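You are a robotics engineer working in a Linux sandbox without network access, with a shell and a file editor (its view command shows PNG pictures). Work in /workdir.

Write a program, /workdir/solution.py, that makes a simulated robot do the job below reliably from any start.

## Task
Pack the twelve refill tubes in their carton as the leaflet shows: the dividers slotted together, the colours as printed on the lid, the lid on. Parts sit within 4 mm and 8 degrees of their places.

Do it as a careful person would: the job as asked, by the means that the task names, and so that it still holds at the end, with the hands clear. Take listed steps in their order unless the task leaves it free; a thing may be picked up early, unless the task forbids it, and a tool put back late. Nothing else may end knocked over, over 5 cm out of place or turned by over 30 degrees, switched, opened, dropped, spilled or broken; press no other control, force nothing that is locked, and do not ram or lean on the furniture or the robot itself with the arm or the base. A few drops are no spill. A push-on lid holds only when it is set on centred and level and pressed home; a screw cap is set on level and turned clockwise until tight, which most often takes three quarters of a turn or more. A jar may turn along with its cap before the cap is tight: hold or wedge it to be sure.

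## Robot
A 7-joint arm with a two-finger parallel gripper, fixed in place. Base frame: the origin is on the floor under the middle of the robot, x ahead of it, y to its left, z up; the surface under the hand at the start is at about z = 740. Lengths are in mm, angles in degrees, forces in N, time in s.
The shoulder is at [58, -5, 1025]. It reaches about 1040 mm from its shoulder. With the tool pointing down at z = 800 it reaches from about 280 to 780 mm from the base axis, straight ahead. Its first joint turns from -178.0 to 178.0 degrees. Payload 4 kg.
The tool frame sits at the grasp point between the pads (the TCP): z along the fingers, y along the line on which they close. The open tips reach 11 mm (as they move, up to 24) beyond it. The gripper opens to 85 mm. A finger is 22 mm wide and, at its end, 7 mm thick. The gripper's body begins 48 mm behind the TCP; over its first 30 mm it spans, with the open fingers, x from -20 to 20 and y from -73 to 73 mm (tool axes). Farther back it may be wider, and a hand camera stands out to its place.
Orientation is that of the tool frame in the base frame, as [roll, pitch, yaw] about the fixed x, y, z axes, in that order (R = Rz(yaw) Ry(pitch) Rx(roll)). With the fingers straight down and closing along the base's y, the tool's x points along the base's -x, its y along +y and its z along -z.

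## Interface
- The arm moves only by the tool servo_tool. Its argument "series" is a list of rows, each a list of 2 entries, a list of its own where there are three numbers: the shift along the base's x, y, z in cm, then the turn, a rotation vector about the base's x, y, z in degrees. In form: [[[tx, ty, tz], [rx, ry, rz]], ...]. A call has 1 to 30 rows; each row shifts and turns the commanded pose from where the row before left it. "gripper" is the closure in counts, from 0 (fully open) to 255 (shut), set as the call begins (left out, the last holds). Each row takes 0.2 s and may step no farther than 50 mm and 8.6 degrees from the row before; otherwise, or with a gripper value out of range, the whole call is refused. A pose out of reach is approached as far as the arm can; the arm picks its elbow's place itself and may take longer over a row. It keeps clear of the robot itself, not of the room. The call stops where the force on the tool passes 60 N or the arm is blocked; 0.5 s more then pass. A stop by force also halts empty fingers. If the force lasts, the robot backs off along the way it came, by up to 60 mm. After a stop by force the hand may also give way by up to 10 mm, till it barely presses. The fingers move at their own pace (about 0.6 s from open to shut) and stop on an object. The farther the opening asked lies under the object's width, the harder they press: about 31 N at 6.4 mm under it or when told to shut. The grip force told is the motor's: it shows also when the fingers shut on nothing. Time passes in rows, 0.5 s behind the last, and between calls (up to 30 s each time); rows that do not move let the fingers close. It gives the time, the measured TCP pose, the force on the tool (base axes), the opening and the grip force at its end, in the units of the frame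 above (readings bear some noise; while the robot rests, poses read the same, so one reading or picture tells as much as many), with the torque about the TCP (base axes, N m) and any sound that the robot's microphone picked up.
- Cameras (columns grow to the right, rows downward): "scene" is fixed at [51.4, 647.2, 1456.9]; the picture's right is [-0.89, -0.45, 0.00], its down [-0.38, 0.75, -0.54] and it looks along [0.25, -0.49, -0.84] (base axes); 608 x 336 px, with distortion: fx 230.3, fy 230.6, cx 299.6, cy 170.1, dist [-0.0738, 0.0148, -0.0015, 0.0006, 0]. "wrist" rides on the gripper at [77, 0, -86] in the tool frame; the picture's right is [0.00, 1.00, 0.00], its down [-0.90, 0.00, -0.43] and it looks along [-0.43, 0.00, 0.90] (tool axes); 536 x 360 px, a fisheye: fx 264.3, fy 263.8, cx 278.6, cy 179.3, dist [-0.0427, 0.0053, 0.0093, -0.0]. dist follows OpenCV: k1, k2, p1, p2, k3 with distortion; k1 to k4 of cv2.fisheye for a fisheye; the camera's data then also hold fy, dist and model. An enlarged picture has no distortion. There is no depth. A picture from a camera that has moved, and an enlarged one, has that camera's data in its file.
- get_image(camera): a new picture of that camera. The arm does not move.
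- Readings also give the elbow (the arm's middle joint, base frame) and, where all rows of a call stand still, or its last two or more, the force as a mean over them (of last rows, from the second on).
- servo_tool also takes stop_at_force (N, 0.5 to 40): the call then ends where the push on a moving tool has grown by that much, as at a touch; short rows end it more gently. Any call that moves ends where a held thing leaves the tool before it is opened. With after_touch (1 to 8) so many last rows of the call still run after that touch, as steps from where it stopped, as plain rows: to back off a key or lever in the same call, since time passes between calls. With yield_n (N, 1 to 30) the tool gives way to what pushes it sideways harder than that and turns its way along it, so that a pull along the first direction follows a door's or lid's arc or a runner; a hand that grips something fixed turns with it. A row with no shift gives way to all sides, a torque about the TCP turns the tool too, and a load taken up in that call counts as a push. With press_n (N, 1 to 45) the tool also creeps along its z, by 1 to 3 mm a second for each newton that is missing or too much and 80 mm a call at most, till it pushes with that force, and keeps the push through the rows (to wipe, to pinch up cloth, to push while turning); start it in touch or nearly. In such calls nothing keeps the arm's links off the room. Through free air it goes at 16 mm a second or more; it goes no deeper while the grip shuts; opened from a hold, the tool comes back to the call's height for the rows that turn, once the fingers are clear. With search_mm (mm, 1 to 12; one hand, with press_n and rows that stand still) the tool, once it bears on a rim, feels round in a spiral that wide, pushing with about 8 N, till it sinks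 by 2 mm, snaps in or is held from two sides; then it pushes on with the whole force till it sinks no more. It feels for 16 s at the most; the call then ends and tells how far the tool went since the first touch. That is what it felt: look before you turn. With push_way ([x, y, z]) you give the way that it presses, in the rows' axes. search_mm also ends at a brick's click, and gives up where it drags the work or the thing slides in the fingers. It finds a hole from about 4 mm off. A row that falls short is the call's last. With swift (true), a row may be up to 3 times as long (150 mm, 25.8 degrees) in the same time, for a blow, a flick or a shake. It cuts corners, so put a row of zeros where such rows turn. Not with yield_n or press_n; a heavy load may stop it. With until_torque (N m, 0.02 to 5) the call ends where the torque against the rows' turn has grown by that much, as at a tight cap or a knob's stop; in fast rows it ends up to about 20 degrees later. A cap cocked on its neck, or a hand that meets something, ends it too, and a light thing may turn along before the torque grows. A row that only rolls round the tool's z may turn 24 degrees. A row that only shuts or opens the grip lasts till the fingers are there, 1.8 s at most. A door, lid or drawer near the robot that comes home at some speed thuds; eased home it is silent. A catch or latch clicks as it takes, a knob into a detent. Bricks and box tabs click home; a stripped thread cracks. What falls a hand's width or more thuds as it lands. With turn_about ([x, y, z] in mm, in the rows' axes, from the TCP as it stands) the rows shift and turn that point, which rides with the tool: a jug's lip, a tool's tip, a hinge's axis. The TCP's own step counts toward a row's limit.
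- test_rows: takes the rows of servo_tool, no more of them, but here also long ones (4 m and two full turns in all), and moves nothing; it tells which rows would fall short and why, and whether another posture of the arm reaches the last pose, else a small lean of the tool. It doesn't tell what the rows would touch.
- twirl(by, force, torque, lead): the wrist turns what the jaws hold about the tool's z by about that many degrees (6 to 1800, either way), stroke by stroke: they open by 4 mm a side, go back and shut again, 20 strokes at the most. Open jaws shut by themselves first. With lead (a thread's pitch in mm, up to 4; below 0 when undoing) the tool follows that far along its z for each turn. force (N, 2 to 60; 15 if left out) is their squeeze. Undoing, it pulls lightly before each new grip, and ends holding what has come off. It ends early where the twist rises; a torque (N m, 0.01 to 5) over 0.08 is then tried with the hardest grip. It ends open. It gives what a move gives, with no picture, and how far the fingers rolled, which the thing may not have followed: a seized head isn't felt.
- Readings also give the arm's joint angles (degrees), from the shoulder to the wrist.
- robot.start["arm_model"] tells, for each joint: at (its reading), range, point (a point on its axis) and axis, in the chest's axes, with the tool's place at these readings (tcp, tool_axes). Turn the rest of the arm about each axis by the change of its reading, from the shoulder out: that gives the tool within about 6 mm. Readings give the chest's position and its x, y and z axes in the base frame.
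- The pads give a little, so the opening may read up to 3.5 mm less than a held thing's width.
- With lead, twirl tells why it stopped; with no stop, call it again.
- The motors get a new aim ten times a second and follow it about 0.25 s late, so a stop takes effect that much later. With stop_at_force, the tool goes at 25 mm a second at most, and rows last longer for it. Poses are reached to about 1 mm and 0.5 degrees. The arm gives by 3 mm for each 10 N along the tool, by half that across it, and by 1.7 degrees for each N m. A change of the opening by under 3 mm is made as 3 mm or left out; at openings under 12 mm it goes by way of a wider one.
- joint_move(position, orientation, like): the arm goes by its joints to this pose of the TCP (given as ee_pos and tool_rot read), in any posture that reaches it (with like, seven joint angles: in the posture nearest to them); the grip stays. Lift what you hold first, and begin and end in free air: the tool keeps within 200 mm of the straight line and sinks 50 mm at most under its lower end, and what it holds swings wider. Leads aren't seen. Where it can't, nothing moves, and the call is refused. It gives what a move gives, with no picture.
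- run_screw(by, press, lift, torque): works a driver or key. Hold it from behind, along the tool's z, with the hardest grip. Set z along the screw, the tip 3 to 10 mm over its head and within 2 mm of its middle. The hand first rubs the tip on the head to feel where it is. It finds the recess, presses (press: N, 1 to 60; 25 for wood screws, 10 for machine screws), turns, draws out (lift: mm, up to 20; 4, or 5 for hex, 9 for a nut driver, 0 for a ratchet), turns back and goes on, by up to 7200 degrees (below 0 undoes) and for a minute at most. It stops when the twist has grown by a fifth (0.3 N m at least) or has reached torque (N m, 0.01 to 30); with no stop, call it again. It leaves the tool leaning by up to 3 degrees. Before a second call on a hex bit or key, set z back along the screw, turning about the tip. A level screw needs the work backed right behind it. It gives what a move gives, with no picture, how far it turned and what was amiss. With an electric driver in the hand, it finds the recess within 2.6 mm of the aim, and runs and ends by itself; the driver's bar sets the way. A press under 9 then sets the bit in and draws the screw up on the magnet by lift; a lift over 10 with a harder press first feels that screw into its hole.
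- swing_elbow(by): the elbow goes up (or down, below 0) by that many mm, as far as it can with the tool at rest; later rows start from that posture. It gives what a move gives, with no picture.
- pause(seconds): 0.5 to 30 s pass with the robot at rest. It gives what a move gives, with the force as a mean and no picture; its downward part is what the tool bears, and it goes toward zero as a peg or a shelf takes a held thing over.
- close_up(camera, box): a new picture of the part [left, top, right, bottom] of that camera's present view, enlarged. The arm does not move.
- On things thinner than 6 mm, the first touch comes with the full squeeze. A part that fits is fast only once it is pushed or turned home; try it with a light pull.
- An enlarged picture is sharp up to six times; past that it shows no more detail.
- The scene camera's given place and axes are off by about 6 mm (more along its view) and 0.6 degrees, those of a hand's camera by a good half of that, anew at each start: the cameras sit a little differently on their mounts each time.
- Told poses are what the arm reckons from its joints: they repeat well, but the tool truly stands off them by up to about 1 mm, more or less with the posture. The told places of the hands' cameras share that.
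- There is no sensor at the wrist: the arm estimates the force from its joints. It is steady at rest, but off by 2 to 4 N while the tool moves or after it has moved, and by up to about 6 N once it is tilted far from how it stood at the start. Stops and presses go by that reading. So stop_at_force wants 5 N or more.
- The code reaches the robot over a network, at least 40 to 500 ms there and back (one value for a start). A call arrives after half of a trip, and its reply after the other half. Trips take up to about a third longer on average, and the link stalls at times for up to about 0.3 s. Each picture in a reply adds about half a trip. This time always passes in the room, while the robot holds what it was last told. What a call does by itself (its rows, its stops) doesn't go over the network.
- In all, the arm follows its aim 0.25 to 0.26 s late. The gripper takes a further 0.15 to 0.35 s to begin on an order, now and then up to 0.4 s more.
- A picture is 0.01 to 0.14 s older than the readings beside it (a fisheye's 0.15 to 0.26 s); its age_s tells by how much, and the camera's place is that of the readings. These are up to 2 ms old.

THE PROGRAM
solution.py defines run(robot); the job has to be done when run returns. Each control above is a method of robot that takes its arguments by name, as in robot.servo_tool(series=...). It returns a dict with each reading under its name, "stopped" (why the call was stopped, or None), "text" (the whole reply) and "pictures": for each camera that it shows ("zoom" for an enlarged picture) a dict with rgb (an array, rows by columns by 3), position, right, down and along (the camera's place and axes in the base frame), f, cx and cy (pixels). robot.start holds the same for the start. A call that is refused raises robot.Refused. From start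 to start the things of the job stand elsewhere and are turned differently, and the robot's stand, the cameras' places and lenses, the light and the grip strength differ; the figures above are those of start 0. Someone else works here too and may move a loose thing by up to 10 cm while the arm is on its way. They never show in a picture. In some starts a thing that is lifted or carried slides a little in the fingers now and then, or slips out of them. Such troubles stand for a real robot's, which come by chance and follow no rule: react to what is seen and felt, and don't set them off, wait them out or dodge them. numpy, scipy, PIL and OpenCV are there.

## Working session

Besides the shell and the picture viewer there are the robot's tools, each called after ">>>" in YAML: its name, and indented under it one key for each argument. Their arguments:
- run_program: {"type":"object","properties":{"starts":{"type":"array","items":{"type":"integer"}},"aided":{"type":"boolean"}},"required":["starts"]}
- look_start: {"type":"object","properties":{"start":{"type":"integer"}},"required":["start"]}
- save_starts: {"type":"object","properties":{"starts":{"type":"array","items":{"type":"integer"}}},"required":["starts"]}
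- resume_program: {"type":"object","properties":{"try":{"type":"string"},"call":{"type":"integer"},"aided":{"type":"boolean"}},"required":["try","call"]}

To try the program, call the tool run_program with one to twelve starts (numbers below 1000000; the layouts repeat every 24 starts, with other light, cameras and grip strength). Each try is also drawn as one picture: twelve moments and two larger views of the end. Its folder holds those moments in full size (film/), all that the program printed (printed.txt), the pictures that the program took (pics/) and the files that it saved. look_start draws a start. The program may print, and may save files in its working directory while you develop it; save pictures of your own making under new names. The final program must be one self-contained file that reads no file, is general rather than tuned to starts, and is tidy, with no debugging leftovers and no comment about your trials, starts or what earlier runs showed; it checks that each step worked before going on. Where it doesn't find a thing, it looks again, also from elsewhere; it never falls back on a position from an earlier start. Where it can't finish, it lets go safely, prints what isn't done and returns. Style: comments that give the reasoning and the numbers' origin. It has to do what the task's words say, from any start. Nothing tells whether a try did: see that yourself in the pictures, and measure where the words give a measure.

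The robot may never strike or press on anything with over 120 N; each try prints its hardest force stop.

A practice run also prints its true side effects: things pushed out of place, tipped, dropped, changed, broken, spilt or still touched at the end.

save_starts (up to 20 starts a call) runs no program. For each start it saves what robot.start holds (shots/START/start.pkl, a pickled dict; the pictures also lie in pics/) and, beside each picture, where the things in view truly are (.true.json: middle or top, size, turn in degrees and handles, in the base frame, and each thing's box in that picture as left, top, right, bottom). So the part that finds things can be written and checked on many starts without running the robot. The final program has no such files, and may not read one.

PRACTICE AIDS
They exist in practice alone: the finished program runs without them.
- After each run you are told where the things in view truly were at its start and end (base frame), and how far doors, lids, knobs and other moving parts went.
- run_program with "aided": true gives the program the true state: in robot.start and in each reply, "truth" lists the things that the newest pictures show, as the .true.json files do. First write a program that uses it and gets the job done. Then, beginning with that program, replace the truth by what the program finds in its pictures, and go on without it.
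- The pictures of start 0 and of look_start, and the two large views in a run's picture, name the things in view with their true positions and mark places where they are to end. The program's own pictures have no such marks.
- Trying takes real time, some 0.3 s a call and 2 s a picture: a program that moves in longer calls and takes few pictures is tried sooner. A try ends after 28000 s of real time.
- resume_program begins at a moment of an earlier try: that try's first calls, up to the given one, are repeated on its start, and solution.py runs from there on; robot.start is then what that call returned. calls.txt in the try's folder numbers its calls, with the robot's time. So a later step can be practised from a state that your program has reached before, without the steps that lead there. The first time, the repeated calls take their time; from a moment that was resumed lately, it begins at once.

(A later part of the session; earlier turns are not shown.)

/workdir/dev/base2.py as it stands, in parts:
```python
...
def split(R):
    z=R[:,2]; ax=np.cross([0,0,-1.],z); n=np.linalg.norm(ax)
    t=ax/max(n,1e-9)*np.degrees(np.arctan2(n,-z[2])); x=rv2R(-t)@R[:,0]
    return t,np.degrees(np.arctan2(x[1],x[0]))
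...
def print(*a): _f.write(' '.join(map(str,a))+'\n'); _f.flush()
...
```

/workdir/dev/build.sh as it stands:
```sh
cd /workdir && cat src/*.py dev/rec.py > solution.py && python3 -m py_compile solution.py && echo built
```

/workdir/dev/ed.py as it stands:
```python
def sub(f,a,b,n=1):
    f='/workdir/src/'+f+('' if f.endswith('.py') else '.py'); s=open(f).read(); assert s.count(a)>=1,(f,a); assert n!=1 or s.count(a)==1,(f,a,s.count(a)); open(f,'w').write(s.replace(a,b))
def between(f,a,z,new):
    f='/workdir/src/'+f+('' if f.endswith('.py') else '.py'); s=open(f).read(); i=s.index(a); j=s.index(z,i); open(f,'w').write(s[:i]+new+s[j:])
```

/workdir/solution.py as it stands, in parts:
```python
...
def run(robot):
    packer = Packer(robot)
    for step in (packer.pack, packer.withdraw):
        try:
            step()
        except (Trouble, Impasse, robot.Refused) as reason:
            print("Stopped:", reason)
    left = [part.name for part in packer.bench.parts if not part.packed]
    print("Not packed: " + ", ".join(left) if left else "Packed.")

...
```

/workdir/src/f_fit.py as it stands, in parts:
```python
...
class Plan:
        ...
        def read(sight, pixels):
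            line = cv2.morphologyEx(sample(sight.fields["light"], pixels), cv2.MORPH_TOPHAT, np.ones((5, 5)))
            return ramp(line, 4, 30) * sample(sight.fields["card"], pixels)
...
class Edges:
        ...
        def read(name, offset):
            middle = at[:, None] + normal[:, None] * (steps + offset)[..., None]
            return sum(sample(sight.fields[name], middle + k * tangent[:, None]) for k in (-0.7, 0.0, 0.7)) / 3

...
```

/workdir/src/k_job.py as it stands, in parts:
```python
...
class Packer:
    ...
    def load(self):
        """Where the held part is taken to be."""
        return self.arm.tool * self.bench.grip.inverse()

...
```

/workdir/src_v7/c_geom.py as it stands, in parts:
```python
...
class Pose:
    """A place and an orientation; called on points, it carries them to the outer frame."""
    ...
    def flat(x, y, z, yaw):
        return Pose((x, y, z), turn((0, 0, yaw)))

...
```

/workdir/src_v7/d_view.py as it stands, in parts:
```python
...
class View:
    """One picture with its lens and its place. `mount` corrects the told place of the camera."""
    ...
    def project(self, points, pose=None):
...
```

```bash
cd /workdir; sed -i 's/\btrials\b/candidates/g; s/\btrial\b/candidate/g' src/*.py; sed -n 160,192p src/f_fit.py; python3 dev/clean.py; python3 -c "import solution; print('imports ok')"; grep -n -B3 -A3 '^# -----' solution.py | head -60; cp solution.py dev/final_1.py; md5sum solution.py
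```

```text
    return total / count - np.maximum(sunk, 0) / 40 - np.maximum(carton.fills(placed(probes[0][1])).mean(1) - 0.25, 0)


def jolted(axes, by):
    return Rotation.from_rotvec(np.radians(by)).as_matrix() @ axes


def hunt(sights, part, carton):
    """The likeliest poses of a part that may lie anyhow, best first, and the best one's likeness. They are
    bred from the part's candidates, each a centre and axes."""
    random, middle = np.random.default_rng(0), part.body[0].mean(0)

    def score(centres, axes):
        return likeness(sights, part, carton, centres - axes @ middle, axes)

    candidates = [candidate for sight in sights for candidate in part.candidates(sight, random)]
    if not candidates:
        return [], 0.0
    centres, axes = map(np.array, zip(*candidates))
    # Each of the best climbs on its own, so that a good start is not crowded out by a lucky one.
    best = np.argsort(-score(centres, axes))[:120]
    centres, axes = centres[best], axes[best]
    for size in np.geomspace(6, 0.4, 28):
        jolts = random.normal(0, size, (len(centres), 24, 6)) * (np.arange(24) > 0)[:, None]
        centres = (centres[:, None] + jolts[..., :3]).reshape(-1, 3)
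        axes = jolted(np.repeat(axes, 24, 0), 1.5 * jolts[..., 3:].reshape(-1, 3))
        scores = score(centres, axes).reshape(-1, 24)
        keep = np.argsort(-scores.max(1))[:max(8, int(0.9 * len(scores)))]
        best = 24 * keep + scores.argmax(1)[keep]
        centres, axes = centres[best], axes[best]
    return [Pose(centre - R @ middle, R) for centre, R in zip(centres, axes)], float(scores.max())

2398 lines; 0 over 120; 0 trailing
imports ok
18-from scipy.spatial.transform import Rotation
19-
20-
21:# ---------------------------------------------------------------- the parts, measured
22-
23-TABLE = 740.0                           # as the task gives it; the survey measures it
24-COLOURS = ("red", "blue", "yellow")
--
42-LEAFLET = np.array([210.0, 297.0, 27.0])  # an A3 sheet: half width, slant height, lean back in degrees
43-
44-
45:# ---------------------------------------------------------------- geometry
46-
47-ALONG, ACROSS, UP = np.eye(3)
48-FINGERS_DOWN = np.diag([1.0, -1.0, -1.0])
--
141-    return lean @ turn((0, 0, yaw)), yaw
142-
143-
144:# ---------------------------------------------------------------- the hand's shape
145-
146-def tip_reach(opening):
147-    """How far the fingertips stand beyond the TCP: they swing on 57 mm links, 11 mm when open."""
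--
182-    return float((np.linalg.norm(np.maximum(outside, 0), axis=-1) + np.minimum(outside.max(-1), 0)).min())
183-
184-
185:# ---------------------------------------------------------------- pictures
186-
187-class View:
188-    """One picture with its lens and its place. `mount` corrects the told place of the camera."""
--
313-        return sample(self.clear, self.project(np.atleast_2d(points))) > 0.99
314-
315-
316:# ---------------------------------------------------------------- coarse search and fine fit
317-
318-class Plan:
319-    """A square of the table seen from straight above, pieced together from sights."""
--
503-    return [Pose(centre - R @ middle, R) for centre, R in zip(centres, axes)], float(scores.max())
504-
505-
506:# ---------------------------------------------------------------- the things
507-# The carton's frame is on the table under its middle; a divider's and a lid's in the middle of the top;
508-# a tube's in its centre. x runs along the length, z is up.
509-
--
698-                     - 0.5 * plan.mean_under(white, beside, yaw), facing - 90 + np.arange(-70, 70, 2.0), table)
699-
700-
701:# ---------------------------------------------------------------- the arm
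702-
703-class Reach:
704-    """Where the arm gets to, from its link lengths; the elbow is taken to point up."""
--
829-        self.last = self.robot.servo_tool(series=[self.STILL], gripper=int(round(counts)))
830-
831-
832:# ---------------------------------------------------------------- grips
777f7adfd1daef138a4903bef8a7f02d  solution.py
```

```bash
cd /workdir/dev; python3 - <<'E'
from ed import *
sub('f_fit','so that a good start is not crowded out','so that a good guess is not crowded out')
sub('k_job','''        except (Trouble, Impasse, robot.Refused) as reason:
            print("Stopped:", reason)
''','''        except Exception as reason:     # whatever ends the job, the hand still has to let go and come clear
            print(f"Stopped ({type(reason).__name__}): {reason}")
''')
E
python3 clean.py; cd ..; tail -12 solution.py; cp solution.py dev/final_1.py; md5sum solution.py
```

```text
2398 lines; 0 over 120; 0 trailing
        self.arm.straight(self.arm.tool.shifted(UP * 40))


def run(robot):
    packer = Packer(robot)
    for step in (packer.pack, packer.withdraw):
        try:
            step()
        except Exception as reason:     # whatever ends the job, the hand still has to let go and come clear
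            print(f"Stopped ({type(reason).__name__}): {reason}")
    left = [part.name for part in packer.bench.parts if not part.packed]
    print("Not packed: " + ", ".join(left) if left else "Packed.")
8e82df11752b80ee4121353ed20b963d  solution.py
```

>>> run_program:
  starts: [1008,1009,1010,1011,1012,1013,1014,1015,1016,1017,1018,1019]

```text
start 1008: the program ran to its end; ended at 595 s after 337 calls; force stops 0; side effects: none; picture: runs/066_start1008/film.png
truly, at the start (base frame, mm): tube carton middle [468.0, 501.0, 775.0], turned -47.0 degrees; short divider middle [149.0, 510.0, 770.0], turned 64.0 degrees; short divider middle [177.0, 496.0, 770.0], turned 64.0 degrees; short divider middle [206.0, 482.0, 770.0], turned 64.0 degrees; short divider middle [235.0, 468.0, 770.0], turned 64.0 degrees; short divider middle [264.0, 454.0, 770.0], turned 64.0 degrees; long divider middle [201.0, 640.0, 770.0], turned -45.0 degrees; red refill tube middle [595.0, 362.0, 770.0], turned 30.0 degrees; blue refill tube middle [668.0, 13.0, 770.0], turned -82.0 degrees; yellow refill tube middle [827.0, 397.0, 770.0], turned -45.0 degrees; yellow refill tube middle [441.0, 320.0, 770.0], turned -85.0 degrees; red refill tube middle [409.0, 391.0, 770.0], turned 156.0 degrees; blue refill tube middle [716.0, 138.0, 770.0], turned 23.0 degrees; blue refill tube middle [560.0, 216.0, 770.0], turned -140.0 degrees; red refill tube middle [499.0, 112.0, 770.0], turned 149.0 degrees; yellow refill tube middle [333.0, 312.0, 770.0], turned 88.0 degrees
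truly, at the end (base frame, mm): tube carton middle [469.0, 502.0, 775.0], turned -47.0 degrees; tube carton lid middle [469.0, 501.0, 812.0], turned -47.0 degrees; leaflet middle [631.0, 606.0, 873.0], turned -45.0 degrees; short divider holder middle [207.0, 482.0, 752.0], turned 64.0 degrees; long divider holder middle [201.0, 640.0, 752.0], turned -45.0 degrees
Packed.

start 1009: the program ran to its end; ended at 649 s after 355 calls; force stops 0; side effects: none; picture: runs/066_start1009/film.png
truly, at the start (base frame, mm): tube carton middle [350.0, 546.0, 775.0], turned -42.0 degrees; short divider middle [-45.0, 734.0, 770.0], turned 39.0 degrees; short divider middle [-24.0, 709.0, 770.0], turned 39.0 degrees; short divider middle [-4.0, 684.0, 770.0], turned 39.0 degrees; short divider middle [16.0, 660.0, 770.0], turned 39.0 degrees; short divider middle [37.0, 635.0, 770.0], turned 39.0 degrees; long divider middle [94.0, 766.0, 770.0], turned -43.0 degrees; red refill tube middle [357.0, 687.0, 770.0], turned -10.0 degrees; blue refill tube middle [642.0, 443.0, 770.0], turned 38.0 degrees; yellow refill tube middle [332.0, 420.0, 770.0], turned -151.0 degrees; yellow refill tube middle [534.0, 501.0, 770.0], turned 7.0 degrees; red refill tube middle [698.0, 312.0, 770.0], turned -7.0 degrees; blue refill tube middle [180.0, 541.0, 770.0], turned -157.0 degrees; blue refill tube middle [234.0, 414.0, 770.0], turned 69.0 degrees; red refill tube middle [301.0, 342.0, 770.0], turned 154.0 degrees; yellow refill tube middle [621.0, 212.0, 770.0], turned -41.0 degrees
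truly, at the end (base frame, mm): tube carton middle [351.0, 548.0, 775.0], turned -42.0 degrees; tube carton lid middle [350.0, 548.0, 812.0], turned -42.0 degrees; leaflet middle [489.0, 825.0, 873.0], turned -55.0 degrees; long divider holder middle [94.0, 767.0, 752.0], turned -42.0 degrees; short divider holder middle [-2.0, 683.0, 752.0], turned 39.0 degrees
Again: the yellow tube slipped out of the fingers
Packed.

start 1010: the program ran to its end; ended at 631 s after 357 calls; force stops 0; side effects: none; picture: runs/066_start1010/film.png
truly, at the start (base frame, mm): tube carton middle [337.0, 457.0, 775.0], turned -153.0 degrees; short divider middle [38.0, 594.0, 770.0], turned 62.0 degrees; short divider middle [66.0, 579.0, 770.0], turned 62.0 degrees; short divider middle [94.0, 564.0, 770.0], turned 62.0 degrees; short divider middle [123.0, 549.0, 770.0], turned 62.0 degrees; short divider middle [151.0, 534.0, 770.0], turned 62.0 degrees; long divider middle [167.0, 666.0, 770.0], turned -61.0 degrees; red refill tube middle [540.0, 82.0, 770.0], turned -49.0 degrees; blue refill tube middle [642.0, 224.0, 770.0], turned 83.0 degrees; yellow refill tube middle [601.0, 10.0, 770.0], turned 14.0 degrees; yellow refill tube middle [616.0, 300.0, 770.0], turned -100.0 degrees; red refill tube middle [559.0, 151.0, 770.0], turned 19.0 degrees; blue refill tube middle [652.0, 374.0, 770.0], turned -129.0 degrees; blue refill tube middle [434.0, 294.0, 770.0], turned -87.0 degrees; red refill tube middle [373.0, 254.0, 770.0], turned -25.0 degrees; yellow refill tube middle [714.0, 303.0, 770.0], turned -60.0 degrees
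truly, at the end (base frame, mm): tube carton middle [337.0, 459.0, 775.0], turned -153.0 degrees; tube carton lid middle [339.0, 458.0, 812.0], turned -153.0 degrees; long divider holder middle [166.0, 666.0, 752.0], turned -62.0 degrees; short divider holder middle [92.0, 566.0, 752.0], turned 63.0 degrees; leaflet middle [675.0, 616.0, 873.0], turned -53.0 degrees
Packed.

start 1011: the program ran to its end; ended at 719 s after 366 calls; force stops 0; side effects: none; picture: runs/066_start1011/film.png
truly, at the start (base frame, mm): tube carton middle [251.0, 401.0, 775.0], turned 63.0 degrees; short divider middle [-56.0, 603.0, 770.0], turned 55.0 degrees; short divider middle [-29.0, 585.0, 770.0], turned 55.0 degrees; short divider middle [-3.0, 566.0, 770.0], turned 55.0 degrees; short divider middle [23.0, 548.0, 770.0], turned 55.0 degrees; short divider middle [49.0, 529.0, 770.0], turned 55.0 degrees; long divider middle [91.0, 643.0, 770.0], turned -44.0 degrees; red refill tube middle [448.0, 69.0, 770.0], turned -106.0 degrees; blue refill tube middle [523.0, 47.0, 770.0], turned 132.0 degrees; yellow refill tube middle [787.0, 273.0, 770.0], turned 77.0 degrees; yellow refill tube middle [478.0, 263.0, 770.0], turned 136.0 degrees; red refill tube middle [541.0, 235.0, 770.0], turned 176.0 degrees; blue refill tube middle [600.0, 188.0, 770.0], turned 103.0 degrees; blue refill tube middle [520.0, 415.0, 770.0], turned -3.0 degrees; red refill tube middle [527.0, -24.0, 770.0], turned 157.0 degrees; yellow refill tube middle [524.0, 306.0, 770.0], turned -54.0 degrees
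truly, at the end (base frame, mm): tube carton middle [250.0, 404.0, 775.0], turned 63.0 degrees; tube carton lid middle [250.0, 404.0, 812.0], turned -117.0 degrees; long divider holder middle [91.0, 643.0, 752.0], turned -44.0 degrees; short divider holder middle [0.0, 564.0, 752.0], turned 55.0 degrees; leaflet middle [582.0, 607.0, 873.0], turned -49.0 degrees
Packed.

start 1012: the program ran to its end; ended at 658 s after 362 calls; force stops 0; side effects: none; picture: runs/066_start1012/film.png
truly, at the start (base frame, mm): tube carton middle [314.0, 519.0, 775.0], turned 39.0 degrees; short divider middle [35.0, 663.0, 770.0], turned 47.0 degrees; short divider middle [59.0, 641.0, 770.0], turned 47.0 degrees; short divider middle [82.0, 620.0, 770.0], turned 47.0 degrees; short divider middle [106.0, 598.0, 770.0], turned 47.0 degrees; short divider middle [129.0, 576.0, 770.0], turned 47.0 degrees; long divider middle [133.0, 710.0, 770.0], turned -48.0 degrees; red refill tube middle [488.0, 217.0, 770.0], turned 41.0 degrees; blue refill tube middle [808.0, 395.0, 770.0], turned -51.0 degrees; yellow refill tube middle [552.0, 185.0, 770.0], turned -19.0 degrees; yellow refill tube middle [650.0, 156.0, 770.0], turned 139.0 degrees; red refill tube middle [479.0, 489.0, 770.0], turned 55.0 degrees; blue refill tube middle [452.0, 389.0, 770.0], turned -17.0 degrees; blue refill tube middle [593.0, 245.0, 770.0], turned 35.0 degrees; red refill tube middle [572.0, 389.0, 770.0], turned -78.0 degrees; yellow refill tube middle [546.0, 274.0, 770.0], turned 143.0 degrees
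truly, at the end (base frame, mm): tube carton middle [315.0, 521.0, 775.0], turned 39.0 degrees; tube carton lid middle [314.0, 521.0, 812.0], turned 39.0 degrees; short divider holder middle [81.0, 621.0, 752.0], turned 47.0 degrees; long divider holder middle [134.0, 710.0, 752.0], turned -48.0 degrees; leaflet middle [647.0, 632.0, 873.0], turned -48.0 degrees
Again: the yellow tube slipped out of the fingers
Packed.

start 1013: the program ran to its end; ended at 670 s after 372 calls; force stops 0; side effects: none; picture: runs/066_start1013/film.png
truly, at the start (base frame, mm): tube carton middle [578.0, 160.0, 775.0], turned -83.0 degrees; short divider middle [397.0, 539.0, 770.0], turned -10.0 degrees; short divider middle [391.0, 507.0, 770.0], turned -10.0 degrees; short divider middle [385.0, 476.0, 770.0], turned -10.0 degrees; short divider middle [379.0, 445.0, 770.0], turned -10.0 degrees; short divider middle [373.0, 413.0, 770.0], turned -10.0 degrees; long divider middle [496.0, 469.0, 770.0], turned -81.0 degrees; red refill tube middle [327.0, -106.0, 770.0], turned -176.0 degrees; blue refill tube middle [513.0, -247.0, 770.0], turned 4.0 degrees; yellow refill tube middle [654.0, -257.0, 770.0], turned 115.0 degrees; yellow refill tube middle [330.0, -271.0, 770.0], turned -76.0 degrees; red refill tube middle [378.0, -48.0, 770.0], turned -41.0 degrees; blue refill tube middle [483.0, -86.0, 770.0], turned -100.0 degrees; blue refill tube middle [566.0, -150.0, 770.0], turned 49.0 degrees; red refill tube middle [371.0, -192.0, 770.0], turned 103.0 degrees; yellow refill tube middle [383.0, 157.0, 770.0], turned 157.0 degrees
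truly, at the end (base frame, mm): tube carton middle [580.0, 160.0, 775.0], turned -83.0 degrees; tube carton lid middle [580.0, 161.0, 812.0], turned -83.0 degrees; leaflet middle [788.0, 110.0, 873.0], turned -95.0 degrees; long divider holder middle [496.0, 469.0, 752.0], turned -81.0 degrees; short divider holder middle [384.0, 475.0, 752.0], turned -10.0 degrees
Again: the yellow tube was not where it had been seen
Packed.

start 1014: the program ran to its end; ended at 993 s after 437 calls; force stops 0; side effects: none; picture: runs/066_start1014/film.png
truly, at the start (base frame, mm): tube carton middle [232.0, 496.0, 775.0], turned -43.0 degrees; short divider middle [-74.0, 620.0, 770.0], turned 41.0 degrees; short divider middle [-53.0, 596.0, 770.0], turned 41.0 degrees; short divider middle [-32.0, 572.0, 770.0], turned 41.0 degrees; short divider middle [-11.0, 548.0, 770.0], turned 41.0 degrees; short divider middle [10.0, 524.0, 770.0], turned 41.0 degrees; long divider middle [-6.0, 697.0, 770.0], turned -43.0 degrees; red refill tube middle [553.0, 255.0, 770.0], turned 144.0 degrees; blue refill tube middle [425.0, 306.0, 770.0], turned -40.0 degrees; yellow refill tube middle [585.0, 195.0, 770.0], turned 41.0 degrees; yellow refill tube middle [428.0, 103.0, 770.0], turned 70.0 degrees; red refill tube middle [374.0, 182.0, 770.0], turned -60.0 degrees; blue refill tube middle [103.0, 452.0, 770.0], turned 135.0 degrees; blue refill tube middle [283.0, 307.0, 770.0], turned -171.0 degrees; red refill tube middle [504.0, 215.0, 770.0], turned -25.0 degrees; yellow refill tube middle [310.0, 598.0, 770.0], turned -152.0 degrees
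truly, at the end (base frame, mm): tube carton lid middle [233.0, 499.0, 812.0], turned 137.0 degrees; leaflet middle [454.0, 700.0, 873.0], turned -51.0 degrees; short divider holder middle [-31.0, 571.0, 752.0], turned 41.0 degrees; long divider holder middle [-6.0, 697.0, 752.0], turned -43.0 degrees
Again: the yellow tube slipped out of the fingers
Again: the yellow tube slipped out of the fingers
Packed.

start 1015: the program ran to its end; ended at 613 s after 339 calls; force stops 0; side effects: none; picture: runs/066_start1015/film.png
truly, at the start (base frame, mm): tube carton middle [335.0, 497.0, 775.0], turned -56.0 degrees; short divider middle [32.0, 581.0, 770.0], turned 30.0 degrees; short divider middle [48.0, 553.0, 770.0], turned 30.0 degrees; short divider middle [64.0, 526.0, 770.0], turned 30.0 degrees; short divider middle [81.0, 498.0, 770.0], turned 30.0 degrees; short divider middle [97.0, 471.0, 770.0], turned 30.0 degrees; long divider middle [66.0, 684.0, 770.0], turned -47.0 degrees; red refill tube middle [256.0, 326.0, 770.0], turned -139.0 degrees; blue refill tube middle [617.0, 234.0, 770.0], turned -178.0 degrees; yellow refill tube middle [529.0, 277.0, 770.0], turned -167.0 degrees; yellow refill tube middle [538.0, 385.0, 770.0], turned 29.0 degrees; red refill tube middle [319.0, 211.0, 770.0], turned 108.0 degrees; blue refill tube middle [607.0, 404.0, 770.0], turned -104.0 degrees; blue refill tube middle [332.0, 327.0, 770.0], turned -69.0 degrees; red refill tube middle [445.0, 118.0, 770.0], turned 34.0 degrees; yellow refill tube middle [490.0, 556.0, 770.0], turned -48.0 degrees
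truly, at the end (base frame, mm): tube carton middle [336.0, 497.0, 775.0], turned -56.0 degrees; tube carton lid middle [338.0, 497.0, 812.0], turned 124.0 degrees; leaflet middle [529.0, 734.0, 873.0], turned -46.0 degrees; short divider holder middle [64.0, 526.0, 752.0], turned 30.0 degrees; long divider holder middle [66.0, 684.0, 752.0], turned -47.0 degrees
Packed.

start 1016: the program ran to its end; ended at 734 s after 375 calls; force stops 0; side effects: none; picture: runs/066_start1016/film.png
truly, at the start (base frame, mm): tube carton middle [406.0, 492.0, 775.0], turned -45.0 degrees; short divider middle [80.0, 635.0, 770.0], turned 19.0 degrees; short divider middle [91.0, 605.0, 770.0], turned 19.0 degrees; short divider middle [102.0, 575.0, 770.0], turned 19.0 degrees; short divider middle [112.0, 545.0, 770.0], turned 19.0 degrees; short divider middle [123.0, 515.0, 770.0], turned 19.0 degrees; long divider middle [184.0, 671.0, 770.0], turned -47.0 degrees; red refill tube middle [505.0, 546.0, 770.0], turned 155.0 degrees; blue refill tube middle [504.0, 147.0, 770.0], turned 178.0 degrees; yellow refill tube middle [307.0, 419.0, 770.0], turned -172.0 degrees; yellow refill tube middle [601.0, 75.0, 770.0], turned -77.0 degrees; red refill tube middle [259.0, 377.0, 770.0], turned 58.0 degrees; blue refill tube middle [679.0, 284.0, 770.0], turned 156.0 degrees; blue refill tube middle [438.0, 301.0, 770.0], turned -49.0 degrees; red refill tube middle [586.0, 284.0, 770.0], turned 18.0 degrees; yellow refill tube middle [532.0, 234.0, 770.0], turned 8.0 degrees
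truly, at the end (base frame, mm): tube carton middle [407.0, 494.0, 775.0], turned -46.0 degrees; tube carton lid middle [406.0, 495.0, 812.0], turned 134.0 degrees; leaflet middle [597.0, 668.0, 873.0], turned -44.0 degrees; long divider holder middle [184.0, 672.0, 752.0], turned -48.0 degrees; short divider holder middle [102.0, 574.0, 752.0], turned 19.0 degrees
Again: the short divider slipped out of the fingers
Again: the yellow tube slipped out of the fingers
Packed.

start 1017: the program ran to its end; ended at 980 s after 527 calls; force stops 0; side effects: none; picture: runs/066_start1017/film.png
truly, at the start (base frame, mm): tube carton middle [446.0, 541.0, 775.0], turned -50.0 degrees; short divider middle [81.0, 624.0, 770.0], turned 68.0 degrees; short divider middle [110.0, 613.0, 770.0], turned 68.0 degrees; short divider middle [140.0, 601.0, 770.0], turned 68.0 degrees; short divider middle [170.0, 589.0, 770.0], turned 68.0 degrees; short divider middle [200.0, 577.0, 770.0], turned 68.0 degrees; long divider middle [204.0, 704.0, 770.0], turned -39.0 degrees; red refill tube middle [659.0, 211.0, 770.0], turned -43.0 degrees; blue refill tube middle [652.0, 322.0, 770.0], turned 125.0 degrees; yellow refill tube middle [659.0, 422.0, 770.0], turned 164.0 degrees; yellow refill tube middle [713.0, 253.0, 770.0], turned -100.0 degrees; red refill tube middle [395.0, 404.0, 770.0], turned 138.0 degrees; blue refill tube middle [308.0, 363.0, 770.0], turned -62.0 degrees; blue refill tube middle [540.0, 328.0, 770.0], turned -38.0 degrees; red refill tube middle [562.0, 130.0, 770.0], turned 16.0 degrees; yellow refill tube middle [422.0, 275.0, 770.0], turned -98.0 degrees
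truly, at the end (base frame, mm): tube carton middle [447.0, 542.0, 775.0], turned -50.0 degrees; tube carton lid middle [447.0, 542.0, 812.0], turned -50.0 degrees; leaflet middle [697.0, 717.0, 873.0], turned -40.0 degrees; long divider holder middle [204.0, 703.0, 752.0], turned -40.0 degrees; short divider holder middle [140.0, 600.0, 752.0], turned 68.0 degrees
Again: the yellow tube was not between the fingers
Again: the carton was not where it had been seen
Packed.

start 1018: the program ran to its end; ended at 606 s after 339 calls; force stops 0; side effects: none; picture: runs/066_start1018/film.png
truly, at the start (base frame, mm): tube carton middle [413.0, 473.0, 775.0], turned -105.0 degrees; short divider middle [33.0, 642.0, 770.0], turned 42.0 degrees; short divider middle [54.0, 618.0, 770.0], turned 42.0 degrees; short divider middle [76.0, 594.0, 770.0], turned 42.0 degrees; short divider middle [97.0, 571.0, 770.0], turned 42.0 degrees; short divider middle [119.0, 547.0, 770.0], turned 42.0 degrees; long divider middle [166.0, 666.0, 770.0], turned -43.0 degrees; red refill tube middle [299.0, 320.0, 770.0], turned 80.0 degrees; blue refill tube middle [709.0, 213.0, 770.0], turned 106.0 degrees; yellow refill tube middle [543.0, 216.0, 770.0], turned 20.0 degrees; yellow refill tube middle [615.0, 397.0, 770.0], turned 38.0 degrees; red refill tube middle [795.0, 380.0, 770.0], turned 4.0 degrees; blue refill tube middle [557.0, 371.0, 770.0], turned 109.0 degrees; blue refill tube middle [743.0, 72.0, 770.0], turned 174.0 degrees; red refill tube middle [603.0, 170.0, 770.0], turned -21.0 degrees; yellow refill tube middle [729.0, 291.0, 770.0], turned 77.0 degrees
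truly, at the end (base frame, mm): tube carton middle [413.0, 475.0, 775.0], turned -105.0 degrees; tube carton lid middle [412.0, 475.0, 812.0], turned 75.0 degrees; leaflet middle [684.0, 625.0, 873.0], turned -46.0 degrees; long divider holder middle [165.0, 665.0, 752.0], turned -43.0 degrees; short divider holder middle [76.0, 594.0, 752.0], turned 42.0 degrees
Packed.

start 1019: the program ran to its end; ended at 702 s after 362 calls; force stops 0; side effects: none; picture: runs/066_start1019/film.png
truly, at the start (base frame, mm): tube carton middle [359.0, 405.0, 775.0], turned -46.0 degrees; short divider middle [-39.0, 571.0, 770.0], turned 43.0 degrees; short divider middle [-17.0, 548.0, 770.0], turned 43.0 degrees; short divider middle [5.0, 525.0, 770.0], turned 43.0 degrees; short divider middle [27.0, 501.0, 770.0], turned 43.0 degrees; short divider middle [49.0, 478.0, 770.0], turned 43.0 degrees; long divider middle [62.0, 602.0, 770.0], turned -40.0 degrees; red refill tube middle [524.0, 139.0, 770.0], turned -174.0 degrees; blue refill tube middle [319.0, 209.0, 770.0], turned -31.0 degrees; yellow refill tube middle [224.0, 407.0, 770.0], turned -46.0 degrees; yellow refill tube middle [515.0, 16.0, 770.0], turned -4.0 degrees; red refill tube middle [613.0, 219.0, 770.0], turned -86.0 degrees; blue refill tube middle [274.0, 255.0, 770.0], turned 50.0 degrees; blue refill tube middle [464.0, 448.0, 770.0], turned -12.0 degrees; red refill tube middle [517.0, 238.0, 770.0], turned -114.0 degrees; yellow refill tube middle [644.0, 289.0, 770.0], turned -138.0 degrees
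truly, at the end (base frame, mm): tube carton middle [360.0, 406.0, 775.0], turned -46.0 degrees; tube carton lid middle [361.0, 407.0, 812.0], turned 134.0 degrees; leaflet middle [590.0, 569.0, 873.0], turned -50.0 degrees; long divider holder middle [62.0, 602.0, 752.0], turned -41.0 degrees; short divider holder middle [5.0, 524.0, 752.0], turned 43.0 degrees
Again: the short divider slipped out of the fingers
Packed.
```

```bash
cd /workdir; ls runs/066_start1008 ; ls runs/066_start1008/pics | tail -14 | tr '\n' ' '; tail -22 runs/066_start1008/calls.txt | cut -c1-110; cat runs/066_start1008/pics/$(ls runs/066_start1008/pics | grep json | tail -1); sed -n 187,232p solution.py
```

```text
calls.txt
film
film.png
pics
printed.txt
solution.py
356_wrist.json 356_wrist.png 359_wrist.json 359_wrist.png 361_wrist.json 361_wrist.png 364_wrist.json 364_wrist.png 370_wrist.json 370_wrist.png 372_wrist.json 372_wrist.png 378_wrist.json 378_wrist.png 316 554.8 s swing_elbow
317 554.9 s get_image
318 559.5 s servo_tool
319 559.5 s get_image
320 560.7 s servo_tool
321 565.9 s servo_tool
322 566.0 s get_image
323 567.4 s servo_tool
324 570.0 s servo_tool
325 575.3 s servo_tool
326 577.0 s swing_elbow
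327 577.1 s get_image
328 579.5 s servo_tool
329 579.6 s get_image
330 582.2 s servo_tool
331 586.0 s servo_tool
332 588.1 s servo_tool
333 590.8 s servo_tool
334 592.3 s servo_tool
335 592.4 s get_image
336 593.9 s servo_tool
337 595.1 s servo_tool
{"position": [460.0, 509.8, 982.0], "right": [0.7323, 0.681, -0.001], "down": [0.6793, -0.7305, -0.0697], "along": [-0.0482, 0.0504, -0.9976], "f": 264.3, "cx": 278.6, "cy": 179.3, "fy": 263.8, "dist": [-0.0427, 0.0053, 0.0093, -0.0], "model": "fisheye", "age_s": 0.175}class View:
    """One picture with its lens and its place. `mount` corrects the told place of the camera."""

    def __init__(self, picture, tool=None, opening=None):
        self.rgb = np.asarray(picture["rgb"])
        self.height, self.width = self.rgb.shape[:2]
        self.focal = np.array([picture["f"], picture.get("fy", picture["f"])])
        self.centre = np.array([picture["cx"], picture["cy"]])
        self.fisheye = picture.get("model") == "fisheye"
        self.dist = np.append(picture.get("dist", []), np.zeros(5))
        axes = np.column_stack([picture["right"], picture["down"], picture["along"]])
        # The hand camera's place is reckoned from the TCP, so that what is seen and what is moved to agree.
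        self.told = Pose(picture["position"] if tool is None else tool(CAMERA), Rotation.from_matrix(axes).as_matrix())
        self.pose = self.told
        self.tool, self.opening = tool, opening

    def remount(self, mount):
        self.pose = self.told.nudged(mount)
        return self

    def _fish(self, t):
        k = self.dist
        return 1 + t ** 2 * (k[0] + t ** 2 * (k[1] + t ** 2 * (k[2] + t ** 2 * k[3])))

    def _bend(self, a, b):
        k = self.dist
        r2 = np.minimum(a * a + b * b, 4.0)
        g = 1 + r2 * (k[0] + r2 * (k[1] + r2 * k[4]))
        return (a * g + 2 * k[2] * a * b + k[3] * (r2 + 2 * a * a),
                b * g + 2 * k[3] * a * b + k[2] * (r2 + 2 * b * b))

    def project(self, points, pose=None):
        x, y, z = np.moveaxis((pose or self.pose).local(points), -1, 0)
        if self.fisheye:
            r = np.maximum(np.hypot(x, y), 1e-9)
            t = np.minimum(np.arctan2(r, z), 1.5)
            scale = t * self._fish(t) / r
            a, b = x * scale, y * scale
        else:
            z = np.maximum(z, 1.0)
            a, b = self._bend(x / z, y / z)
        return np.stack([a, b], -1) * self.focal + self.centre

    def rays(self, pixels):
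        a, b = np.moveaxis((np.asarray(pixels, float) - self.centre) / self.focal, -1, 0)
        if self.fisheye:
```

```bash
cd /workdir; cat > dev/verify.py <<'E'
# verify.py BATCH start:x,y,yaw ...: the carton from above just before the lid went on, and the lid at the end
import sys,glob,json,cv2,numpy as np
sys.path.insert(0,'/workdir/dev'); from final_1 import View,Pose
def view(f):
    d=json.load(open(f[:-3]+'json')); d['rgb']=cv2.imread(f); return View(d)
def top(v,c,z,k=1.05):
    u,w=np.meshgrid(np.arange(-150,150,1/k),np.arange(68,-68,-1/k))
    px=v.project(c(np.stack([u,w,0*u+z],-1))).astype(np.float32)
    return cv2.remap(v.rgb,px,None,cv2.INTER_LINEAR)
def colours(v,c,z,row):
    s=''
    for w in (row,-row):
        for u in 44*np.arange(-2.5,3):
            x,y=v.project(c([u,w,z])).round().astype(int)
            if not(2<x<534 and 2<y<358): s+='?'; continue
            h,sat,val=cv2.cvtColor(np.median(v.rgb[y-2:y+3,x-2:x+3].reshape(-1,3),0).astype(np.uint8)[None,None],cv2.COLOR_BGR2HSV)[0,0]
            s+='?' if sat<110 or val<90 else 'R' if h<8 or h>165 else 'Y' if 19<h<38 else 'B' if 95<h<130 else '?'
    return s
tiles=[]
for a in sys.argv[2:]:
    s,p=a.split(':'); x,y,yaw=map(float,p.split(',')); c=Pose.flat(x,y,0,yaw)
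    F=sorted(glob.glob(f'/workdir/runs/{sys.argv[1]}_start{s}/pics/*_wrist.png'),key=lambda f:int(f.split('/')[-1].split('_')[0]))
    V=[view(f) for f in F[-40:]]
    def bare(v):  # no white print over the carton
        t=top(v,c,825)[20:-20,20:-20]; return (t.min(-1)>150).mean()<0.06
    near=[v for v in V if np.linalg.norm(v.pose.p[:2]-c.p[:2])<170 and v.pose.p[2]>985 and bare(v)]
    ins=max(near[-3:],key=lambda v:-colours(v,c,803,22).count('?'))
    A,B=top(ins,c,803),top(V[-1],c,825.5)
    print(s,colours(ins,c,803,22),colours(V[-1],c,825.5,33))
    cv2.putText(A,s,(2,12),0,0.45,(0,255,255),1); tiles.append(np.vstack([A,B,np.zeros((6,A.shape[1],3),np.uint8)]))
while len(tiles)%4: tiles.append(0*tiles[0])
cv2.imwrite('/workdir/tmp/v.png',np.vstack([np.hstack(tiles[i:i+4]) for i in range(0,len(tiles),4)]))
E
python3 dev/verify.py 066 1008:469,502,-47 1009:351,548,-42 1010:337,459,-153 1011:250,404,63 1012:315,521,39 1013:580,160,-83 1014:233,499,-43 1015:336,497,-56 1016:407,494,-46 1017:447,542,-50 1018:413,475,-105 1019:360,406,-46
```

```text
1008 BRYYBRRBYYRB BRY???RBY?R?
1009 BRYYBRRBYYRB ?B??????????
1010 BRYYBRRBYYRB ?R?????B????
1011 BRYYBRRBYYRB ???YB????YR?
1012 BRYYBRRBYYRB ??YYBR?BYYRB
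1013 BRYYBRRBYYRB BRY???RBY???
1014 BRYYBRRBYYRB ???????B????
1015 BRYYBRRBYYRB ?R??????????
1016 BRYYBRRBYYRB ???B?????R??
1017 BR?Y??RBY??? ?B????????RB
1018 BRYYBRRBYYRB BRY?B?RBY???
1019 BRYYBRRBYYRB BRY???RBY???
```

View /workdir/tmp/v.png

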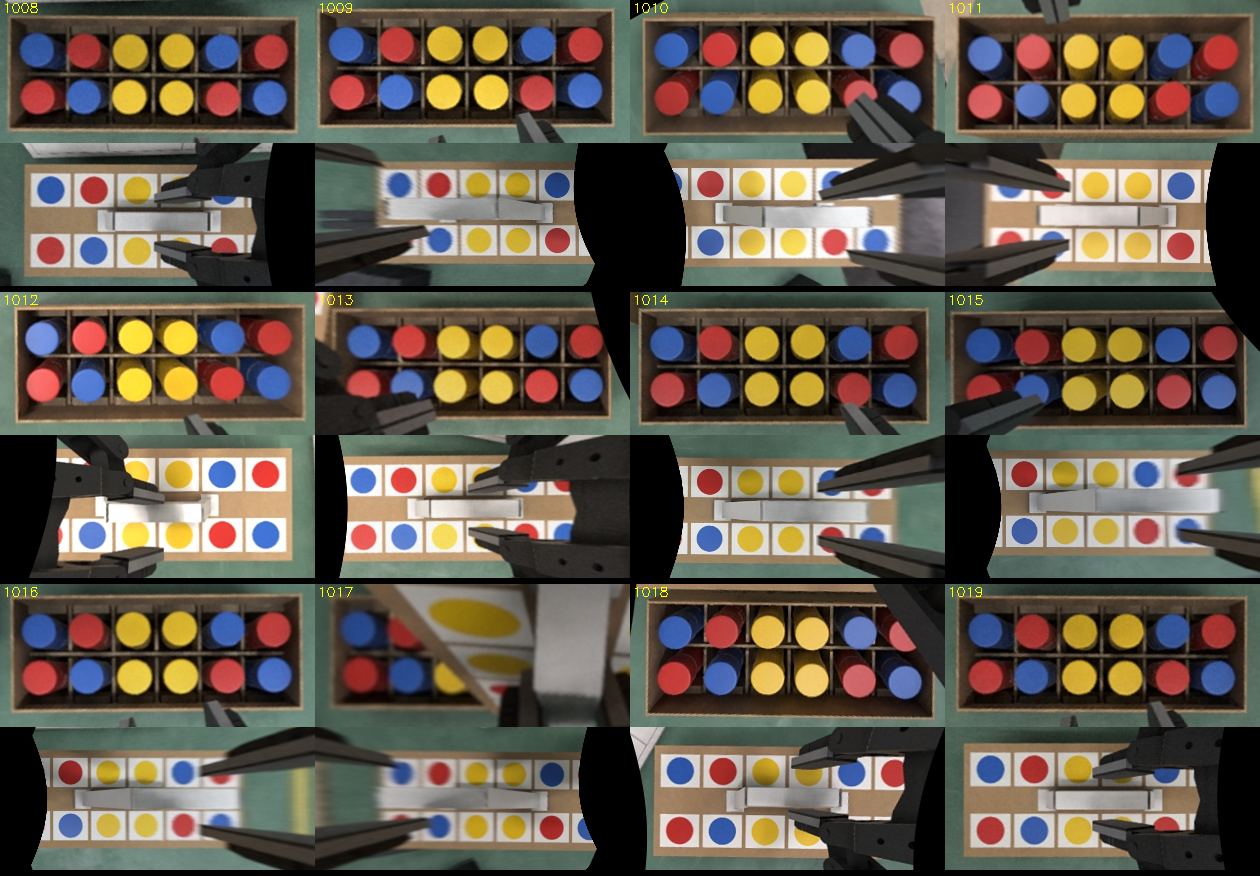

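```bash
cd /workdir; python3 - <<'E'
import glob,json,cv2,numpy as np
F=sorted(glob.glob('runs/066_start1017/pics/*_wrist.png'),key=lambda f:int(f.split('/')[-1].split('_')[0]))
print(len(F))
for i,f in enumerate(F):
    if i>=len(F)-72:
        d=json.load(open(f[:-3]+'json')); print(i,[int(x) for x in d['position']],end='; ')
sel=F[-66:-42]
T=[cv2.putText(cv2.resize(cv2.imread(f),(214,144),interpolation=cv2.INTER_AREA),str(F.index(f)),(2,12),0,0.45,(0,255,255),1) for f in sel]
cv2.imwrite('tmp/a.png',np.vstack([np.hstack(T[i:i+6]) for i in range(0,24,6)]))
E
```

```text
193
121 [343, 398, 1132]; 122 [482, 291, 1149]; 123 [197, 496, 1150]; 124 [120, 632, 1175]; 125 [65, 553, 1175]; 126 [581, 186, 1175]; 127 [656, 212, 1173]; 128 [533, 123, 1133]; 129 [21, 489, 1131]; 130 [-29, 506, 1150]; 131 [564, -92, 1150]; 132 [-18, 451, 1106]; 133 [487, -159, 1105]; 134 [478, 458, 1174]; 135 [355, 545, 1175]; 136 [382, 451, 1175]; 137 [342, 398, 1132]; 138 [483, 291, 1149]; 139 [197, 495, 1149]; 140 [120, 632, 1175]; 141 [522, 439, 916]; 142 [373, 290, 916]; 143 [312, 290, 916]; 144 [477, 458, 1175]; 145 [355, 547, 1174]; 146 [381, 453, 1175]; 147 [342, 399, 1132]; 148 [482, 291, 1150]; 149 [196, 496, 1149]; 150 [118, 631, 1175]; 151 [523, 442, 916]; 152 [373, 321, 917]; 153 [313, 321, 916]; 154 [477, 459, 1175]; 155 [354, 547, 1174]; 156 [525, 441, 918]; 157 [374, 321, 918]; 158 [375, 261, 919]; 159 [336, 744, 918]; 160 [336, 745, 873]; 161 [335, 741, 900]; 162 [336, 741, 815]; 163 [478, 457, 1175]; 164 [355, 546, 1175]; 165 [381, 450, 1174]; 166 [343, 400, 1132]; 167 [482, 291, 1150]; 168 [197, 495, 1149]; 169 [120, 633, 1175]; 170 [524, 438, 919]; 171 [374, 290, 917]; 172 [344, 259, 958]; 173 [478, 458, 1175]; 174 [354, 547, 1174]; 175 [381, 452, 1174]; 176 [342, 399, 1133]; 177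 [482, 291, 1149]; 178 [196, 496, 1150]; 179 [119, 631, 1175]; 180 [525, 439, 917]; 181 [375, 290, 917]; 182 [344, 259, 957]; 183 [477, 459, 1175]; 184 [355, 546, 1174]; 185 [379, 452, 1175]; 186 [343, 398, 1132]; 187 [482, 293, 1149]; 188 [195, 495, 1150]; 189 [118, 632, 1174]; 190 [524, 439, 917]; 191 [344, 349, 918]; 192 [525, 437, 885]; 
```

View /workdir/tmp/a.png

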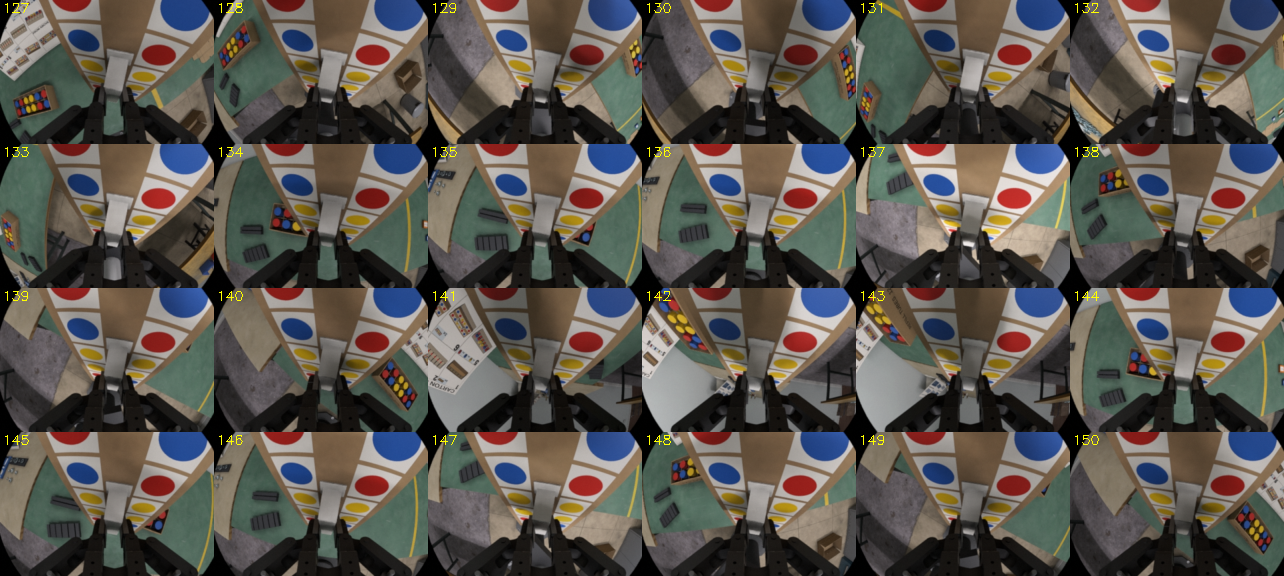

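```bash
cd /workdir; sed -n '/def skyline/,/def strain/p; /def gap_to_all/,$p' src/j_bench.py; sed -n '/^class Lid/,/def candidates/p' src/i_parts.py
```

```text
    def skyline(self, *without):
        """The height of the carton's rim, or of a part that has fallen on it."""
        high = [part for part in self.parts if part.pose and part.pose.p[2] > self.table + RACKED + 3
                and not (part.packed or part.lost) and part not in (self.held, *without)]
        return max([self.table + CARTON[2] + self.headroom] + [part.pose(part.shape)[:, 2].max() for part in high])

    def raised(self, tool, opening, part=None, grip=None):
        """The pose straight above at which the hand passes 18 mm over the skyline, and its load 32 mm,
        as that may slide down by 23."""
        low = lowest(hand_boxes(opening), tool) - 18
        if part:
            low = min(low, lowest(part.body, tool * grip.inverse()) - 32)
        return tool.shifted(UP * max(self.skyline(part) - low, 0))

    def lifted(self, tool, opening):
        """The same, with what the hand holds now."""
        return self.raised(tool, opening, self.held, self.grip)

    def strain(self, *tools):
    def gap_to_all(self, opening):
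        """A function that gives, for a raised pose of the hand, the gap that it and its load keep to all else."""
        part, grip = self.held, self.grip
        points = self.obstacles(part)
        tall = points[points[:, 2] > self.table + CARTON[2] + 5]

        def gap(tool):
            load = clearance(part.body, tool * grip.inverse(), tall) if part else np.inf
            return min(self.room(tool, opening, points), load)
        return gap

    def outlook(self, radius, azimuth):
        """The hand's pose for a wide view. The camera looks 25 degrees back along the hand; the lean swings it
        outward. Nearer than 380 mm the upper arm would stand upright, where joints 1 and 3 line up; higher, or
        farther to the left, the forearm would meet the post on the robot's stand."""
        azimuth = np.clip(azimuth, -110, 100)
        lean, height = (np.interp(radius, (380, 540), span) for span in ((0, 35), (280, 320)))
        return Pose(self.reach.point(max(radius, 380), azimuth, self.table + height), hand_axes(azimuth, lean, azimuth))

    def viewpoint(self, sights):
        """A new place near the last sight's from which a side and an end of the carton will show past the load."""
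        sight, gap = sights[-1], self.gap_to_all(sights[-1].opening)
        rims = [self.carton.pose(edges.points) for edges in carton_outline()]

        def cost(shift):
            seen = [sight.sees(rim - shift).sum() for rim in rims]
            return np.linalg.norm(shift) / 15 - min(sum(seen[:2]), 50) - 3 * min(max(seen[2:]), 20)

        ticks = range(-180, 181, 30)
        spots = (sight.tool.shifted(shift) for shift in sorted(product(ticks, ticks, (0, 40)), key=cost))
        return next((spot for spot in spots if all(np.linalg.norm(spot.p - s.tool.p) > 50 for s in sights)
                     and self.reach.allows(spot, 3) and gap(spot) > 12), sight.tool)

    def way_across(self, arm, start, end):
        """Poses between two raised ones; drawn in toward the robot where the leaflet is in the way, and higher
        where a leaning hand would come into line with the forearm."""
        gap = self.gap_to_all(arm.opening)

        def detour(tool, inward, upward):
            radius, azimuth = self.reach.polar(tool.p)
            height = max(tool.p[2], min(tool.p[2] + upward, self.table + 320))
            return Pose(self.reach.point(max(radius - inward, min(radius, 420)), azimuth, height), tool.R)

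        wanted, ways = min(15.0, gap(start), gap(end)) - 1, []
        for by in sorted(product((0, 50, 100, 170, 250), (0, 70, 150, 230)), key=sum):
            a, b = detour(start, *by), detour(end, *by)
            poses = [self.lifted(tool, arm.opening) for tool in arm.way(a, b)]
            if any(by):
                poses = arm.way(start, a, arc=False) + poses + arm.way(b, end, arc=False)
            fault = sum(not self.reach.allows(tool, 3) for tool in poses) + max(wanted - min(map(gap, poses)), 0)
            ways.append((fault, poses))
            if not fault:
                break
        if min(w[0] for w in ways): LOG('way fault', [round(float(w[0]), 1) for w in ways])
        return min(ways, key=lambda way: way[0])[1]
class Lid(Part):
    name = "lid"
    play = (4, 4, 2.5)
    drop, leeway = 0.0, 14.0    # on the rim it would stop 24 short
    look_from = 25.0
    likely = 0.15               # nothing else has its print, and leaning away it shows little of that
    outline = staticmethod(lid_outline)
    body = np.array([[(-LID[0], -LID[1], -LID[2]), (LID[0], LID[1], 0)]])
    shape = np.vstack([sheet_of(*LID[:2], 0, 8), rectangle(*LID[:2], -14), sheet_of(*BAR[:2], BAR[2], 4)])
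    places = [Pose(UP * (CARTON[2] + 2.5))]
    colours = home = None
    pressed = False

    @staticmethod
    def plausible(agree, visible):
        """Shifted by one dot it would match as well, but for the dots at one end."""
        shown = np.flatnonzero(visible >= 8)
        return agree.sum() >= max(30, 0.6 * visible.sum()) and (agree[shown] < 0.25 * visible[shown]).sum() < 2

    def free(self, pose):
        return FLAT if pose.tilt < 0.01 else FREE

    def search(self, sights, plan):
        """Flat on the table, unless it has fallen: then it may lie on something."""
        if not self.lost:
            guess, score = search_lid(sights, plan, self.bench.table + LID[2], np.arange(0, 180, 4))
            LOG('search lid', guess, score)
            pose = self.confirm(sights, guess) if score > 0.4 else None
            self.colours = self.colours or pose and read_lid(sights, pose)
            self.note(self.colours and pose)
            self.home = self.pose if self.known else self.home

    def is_ready(self):
        return True

    def steady(self):
        return self.pose.tilt < 0.01

    def sits(self, place):
        return self.pressed and super().sits(place)

    def approach(self, pose, grip):
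        return pose.R[:, 2]

    def tops(self):
        """Beside the handle, on the robot's side."""
        spots = self.pose([(0, -42, 0), (0, 42, 0), (-90, 0, 0), (90, 0, 0)])
        return [(0.0, min(spots, key=lambda spot: self.bench.reach.polar(spot)[0]))]

    def pushes(self):
        """Downhill, off what it leans on."""
        return [(axis, 45) for axis in (ALONG, -ALONG, ACROSS, -ACROSS) if self.pose.R[2] @ axis < -0.15]

    def in_hand(self, sight, believed):
        """It may have slid, and its bar may have turned square with pads that leaned."""
        closing = believed.R.T @ sight.tool.R[:, 1]
        bar = Pose(UP * (BAR[2] - 5))
        square = believed * bar.nudged([0, 0, 0, np.degrees(np.arctan(closing[2] / closing[1])), 0, 0]) * bar.inverse()
        guesses = [pose.shifted(-UP * slide) for pose in (believed, square) for slide in SLIDES[:3]]
        pose, agree, visible = self.best_match([sight], guesses, FREE)
        return pose if self.plausible(agree, visible) else None

    def candidates(self, sight, random, count=30):
```

```bash
cd /workdir; python3 - <<'E'
import glob,os,re
# how the carton was confirmed with the lid in hand, in the logged full runs
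for d in sorted(glob.glob('runs/0[4-6]*')):
    if not os.path.exists(d+'/log.txt'): continue
    L=open(d+'/log.txt').read().split('\n')
    idx=[i for i,l in enumerate(L) if l.startswith('HELD') and ' lid ' in l]
    if not idx: continue
    res=[]
    for i in idx:
        f=next((l for l in L[i:i+6] if l.startswith('  fit carton')),'')
        res.append('T' if f.endswith('True') else 'F')
    plan=[l for l in L if l.startswith('plan lid')]
    print(d[5:].replace('_start','_'),''.join(res),end=' | ')
E
```

```text
045_57 FF | 045_58 FFFF | 045_59 FFFF | 045_60 FF | 045_61 FF | 045_63 FF | 045_64 FF | 045_65 FF | 045_67 FF | 046_62 FF | 046_66 FF | 046_68 FF | 046_69 FF | 046_70 FFF | 046_71 FF | 046_72 FF | 046_73 FF | 046_74 FF | 046_75 FF | 046_76 FF | 046_77 FF | 047_78 FF | 047_79 FF | 047_80 FF | 047_81 FF | 047_82 FF | 047_83 FF | 047_84 FF | 047_85 FF | 047_86 FF | 047_87 FF | 047_88 FFFF | 047_89 FF | 048_50 FF | 048_55 FF | 048_82 FF | 048_90 FF | 048_91 FF | 048_92 FF | 048_93 FFF | 048_94 FF | 048_95 FF | 048_96 FF | 048_97 FF | 048_98 FFF | 049_100 FF | 049_102 FFFF | 049_105 FF | 049_106 FF | 049_107 FF | 049_109 F | 050_103 FF | 051_108 FF | 052_110 FF | 053_108 FF | 055_104 FF | 056_109 FF | 057_111 FF | 058_112 FFFF | 058_113 FF | 058_114 FF | 058_115 FF | 058_116 FF | 058_117 FFFF | 058_118 FF | 058_119 FF | 058_120 FF | 058_121 FFFFF | 058_122 F | 058_123 FF | 059_112 FF | 060_121 FF | 061_122 FF | 
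```

```bash
cd /workdir; sh dev/build.sh
```

```text
built
```

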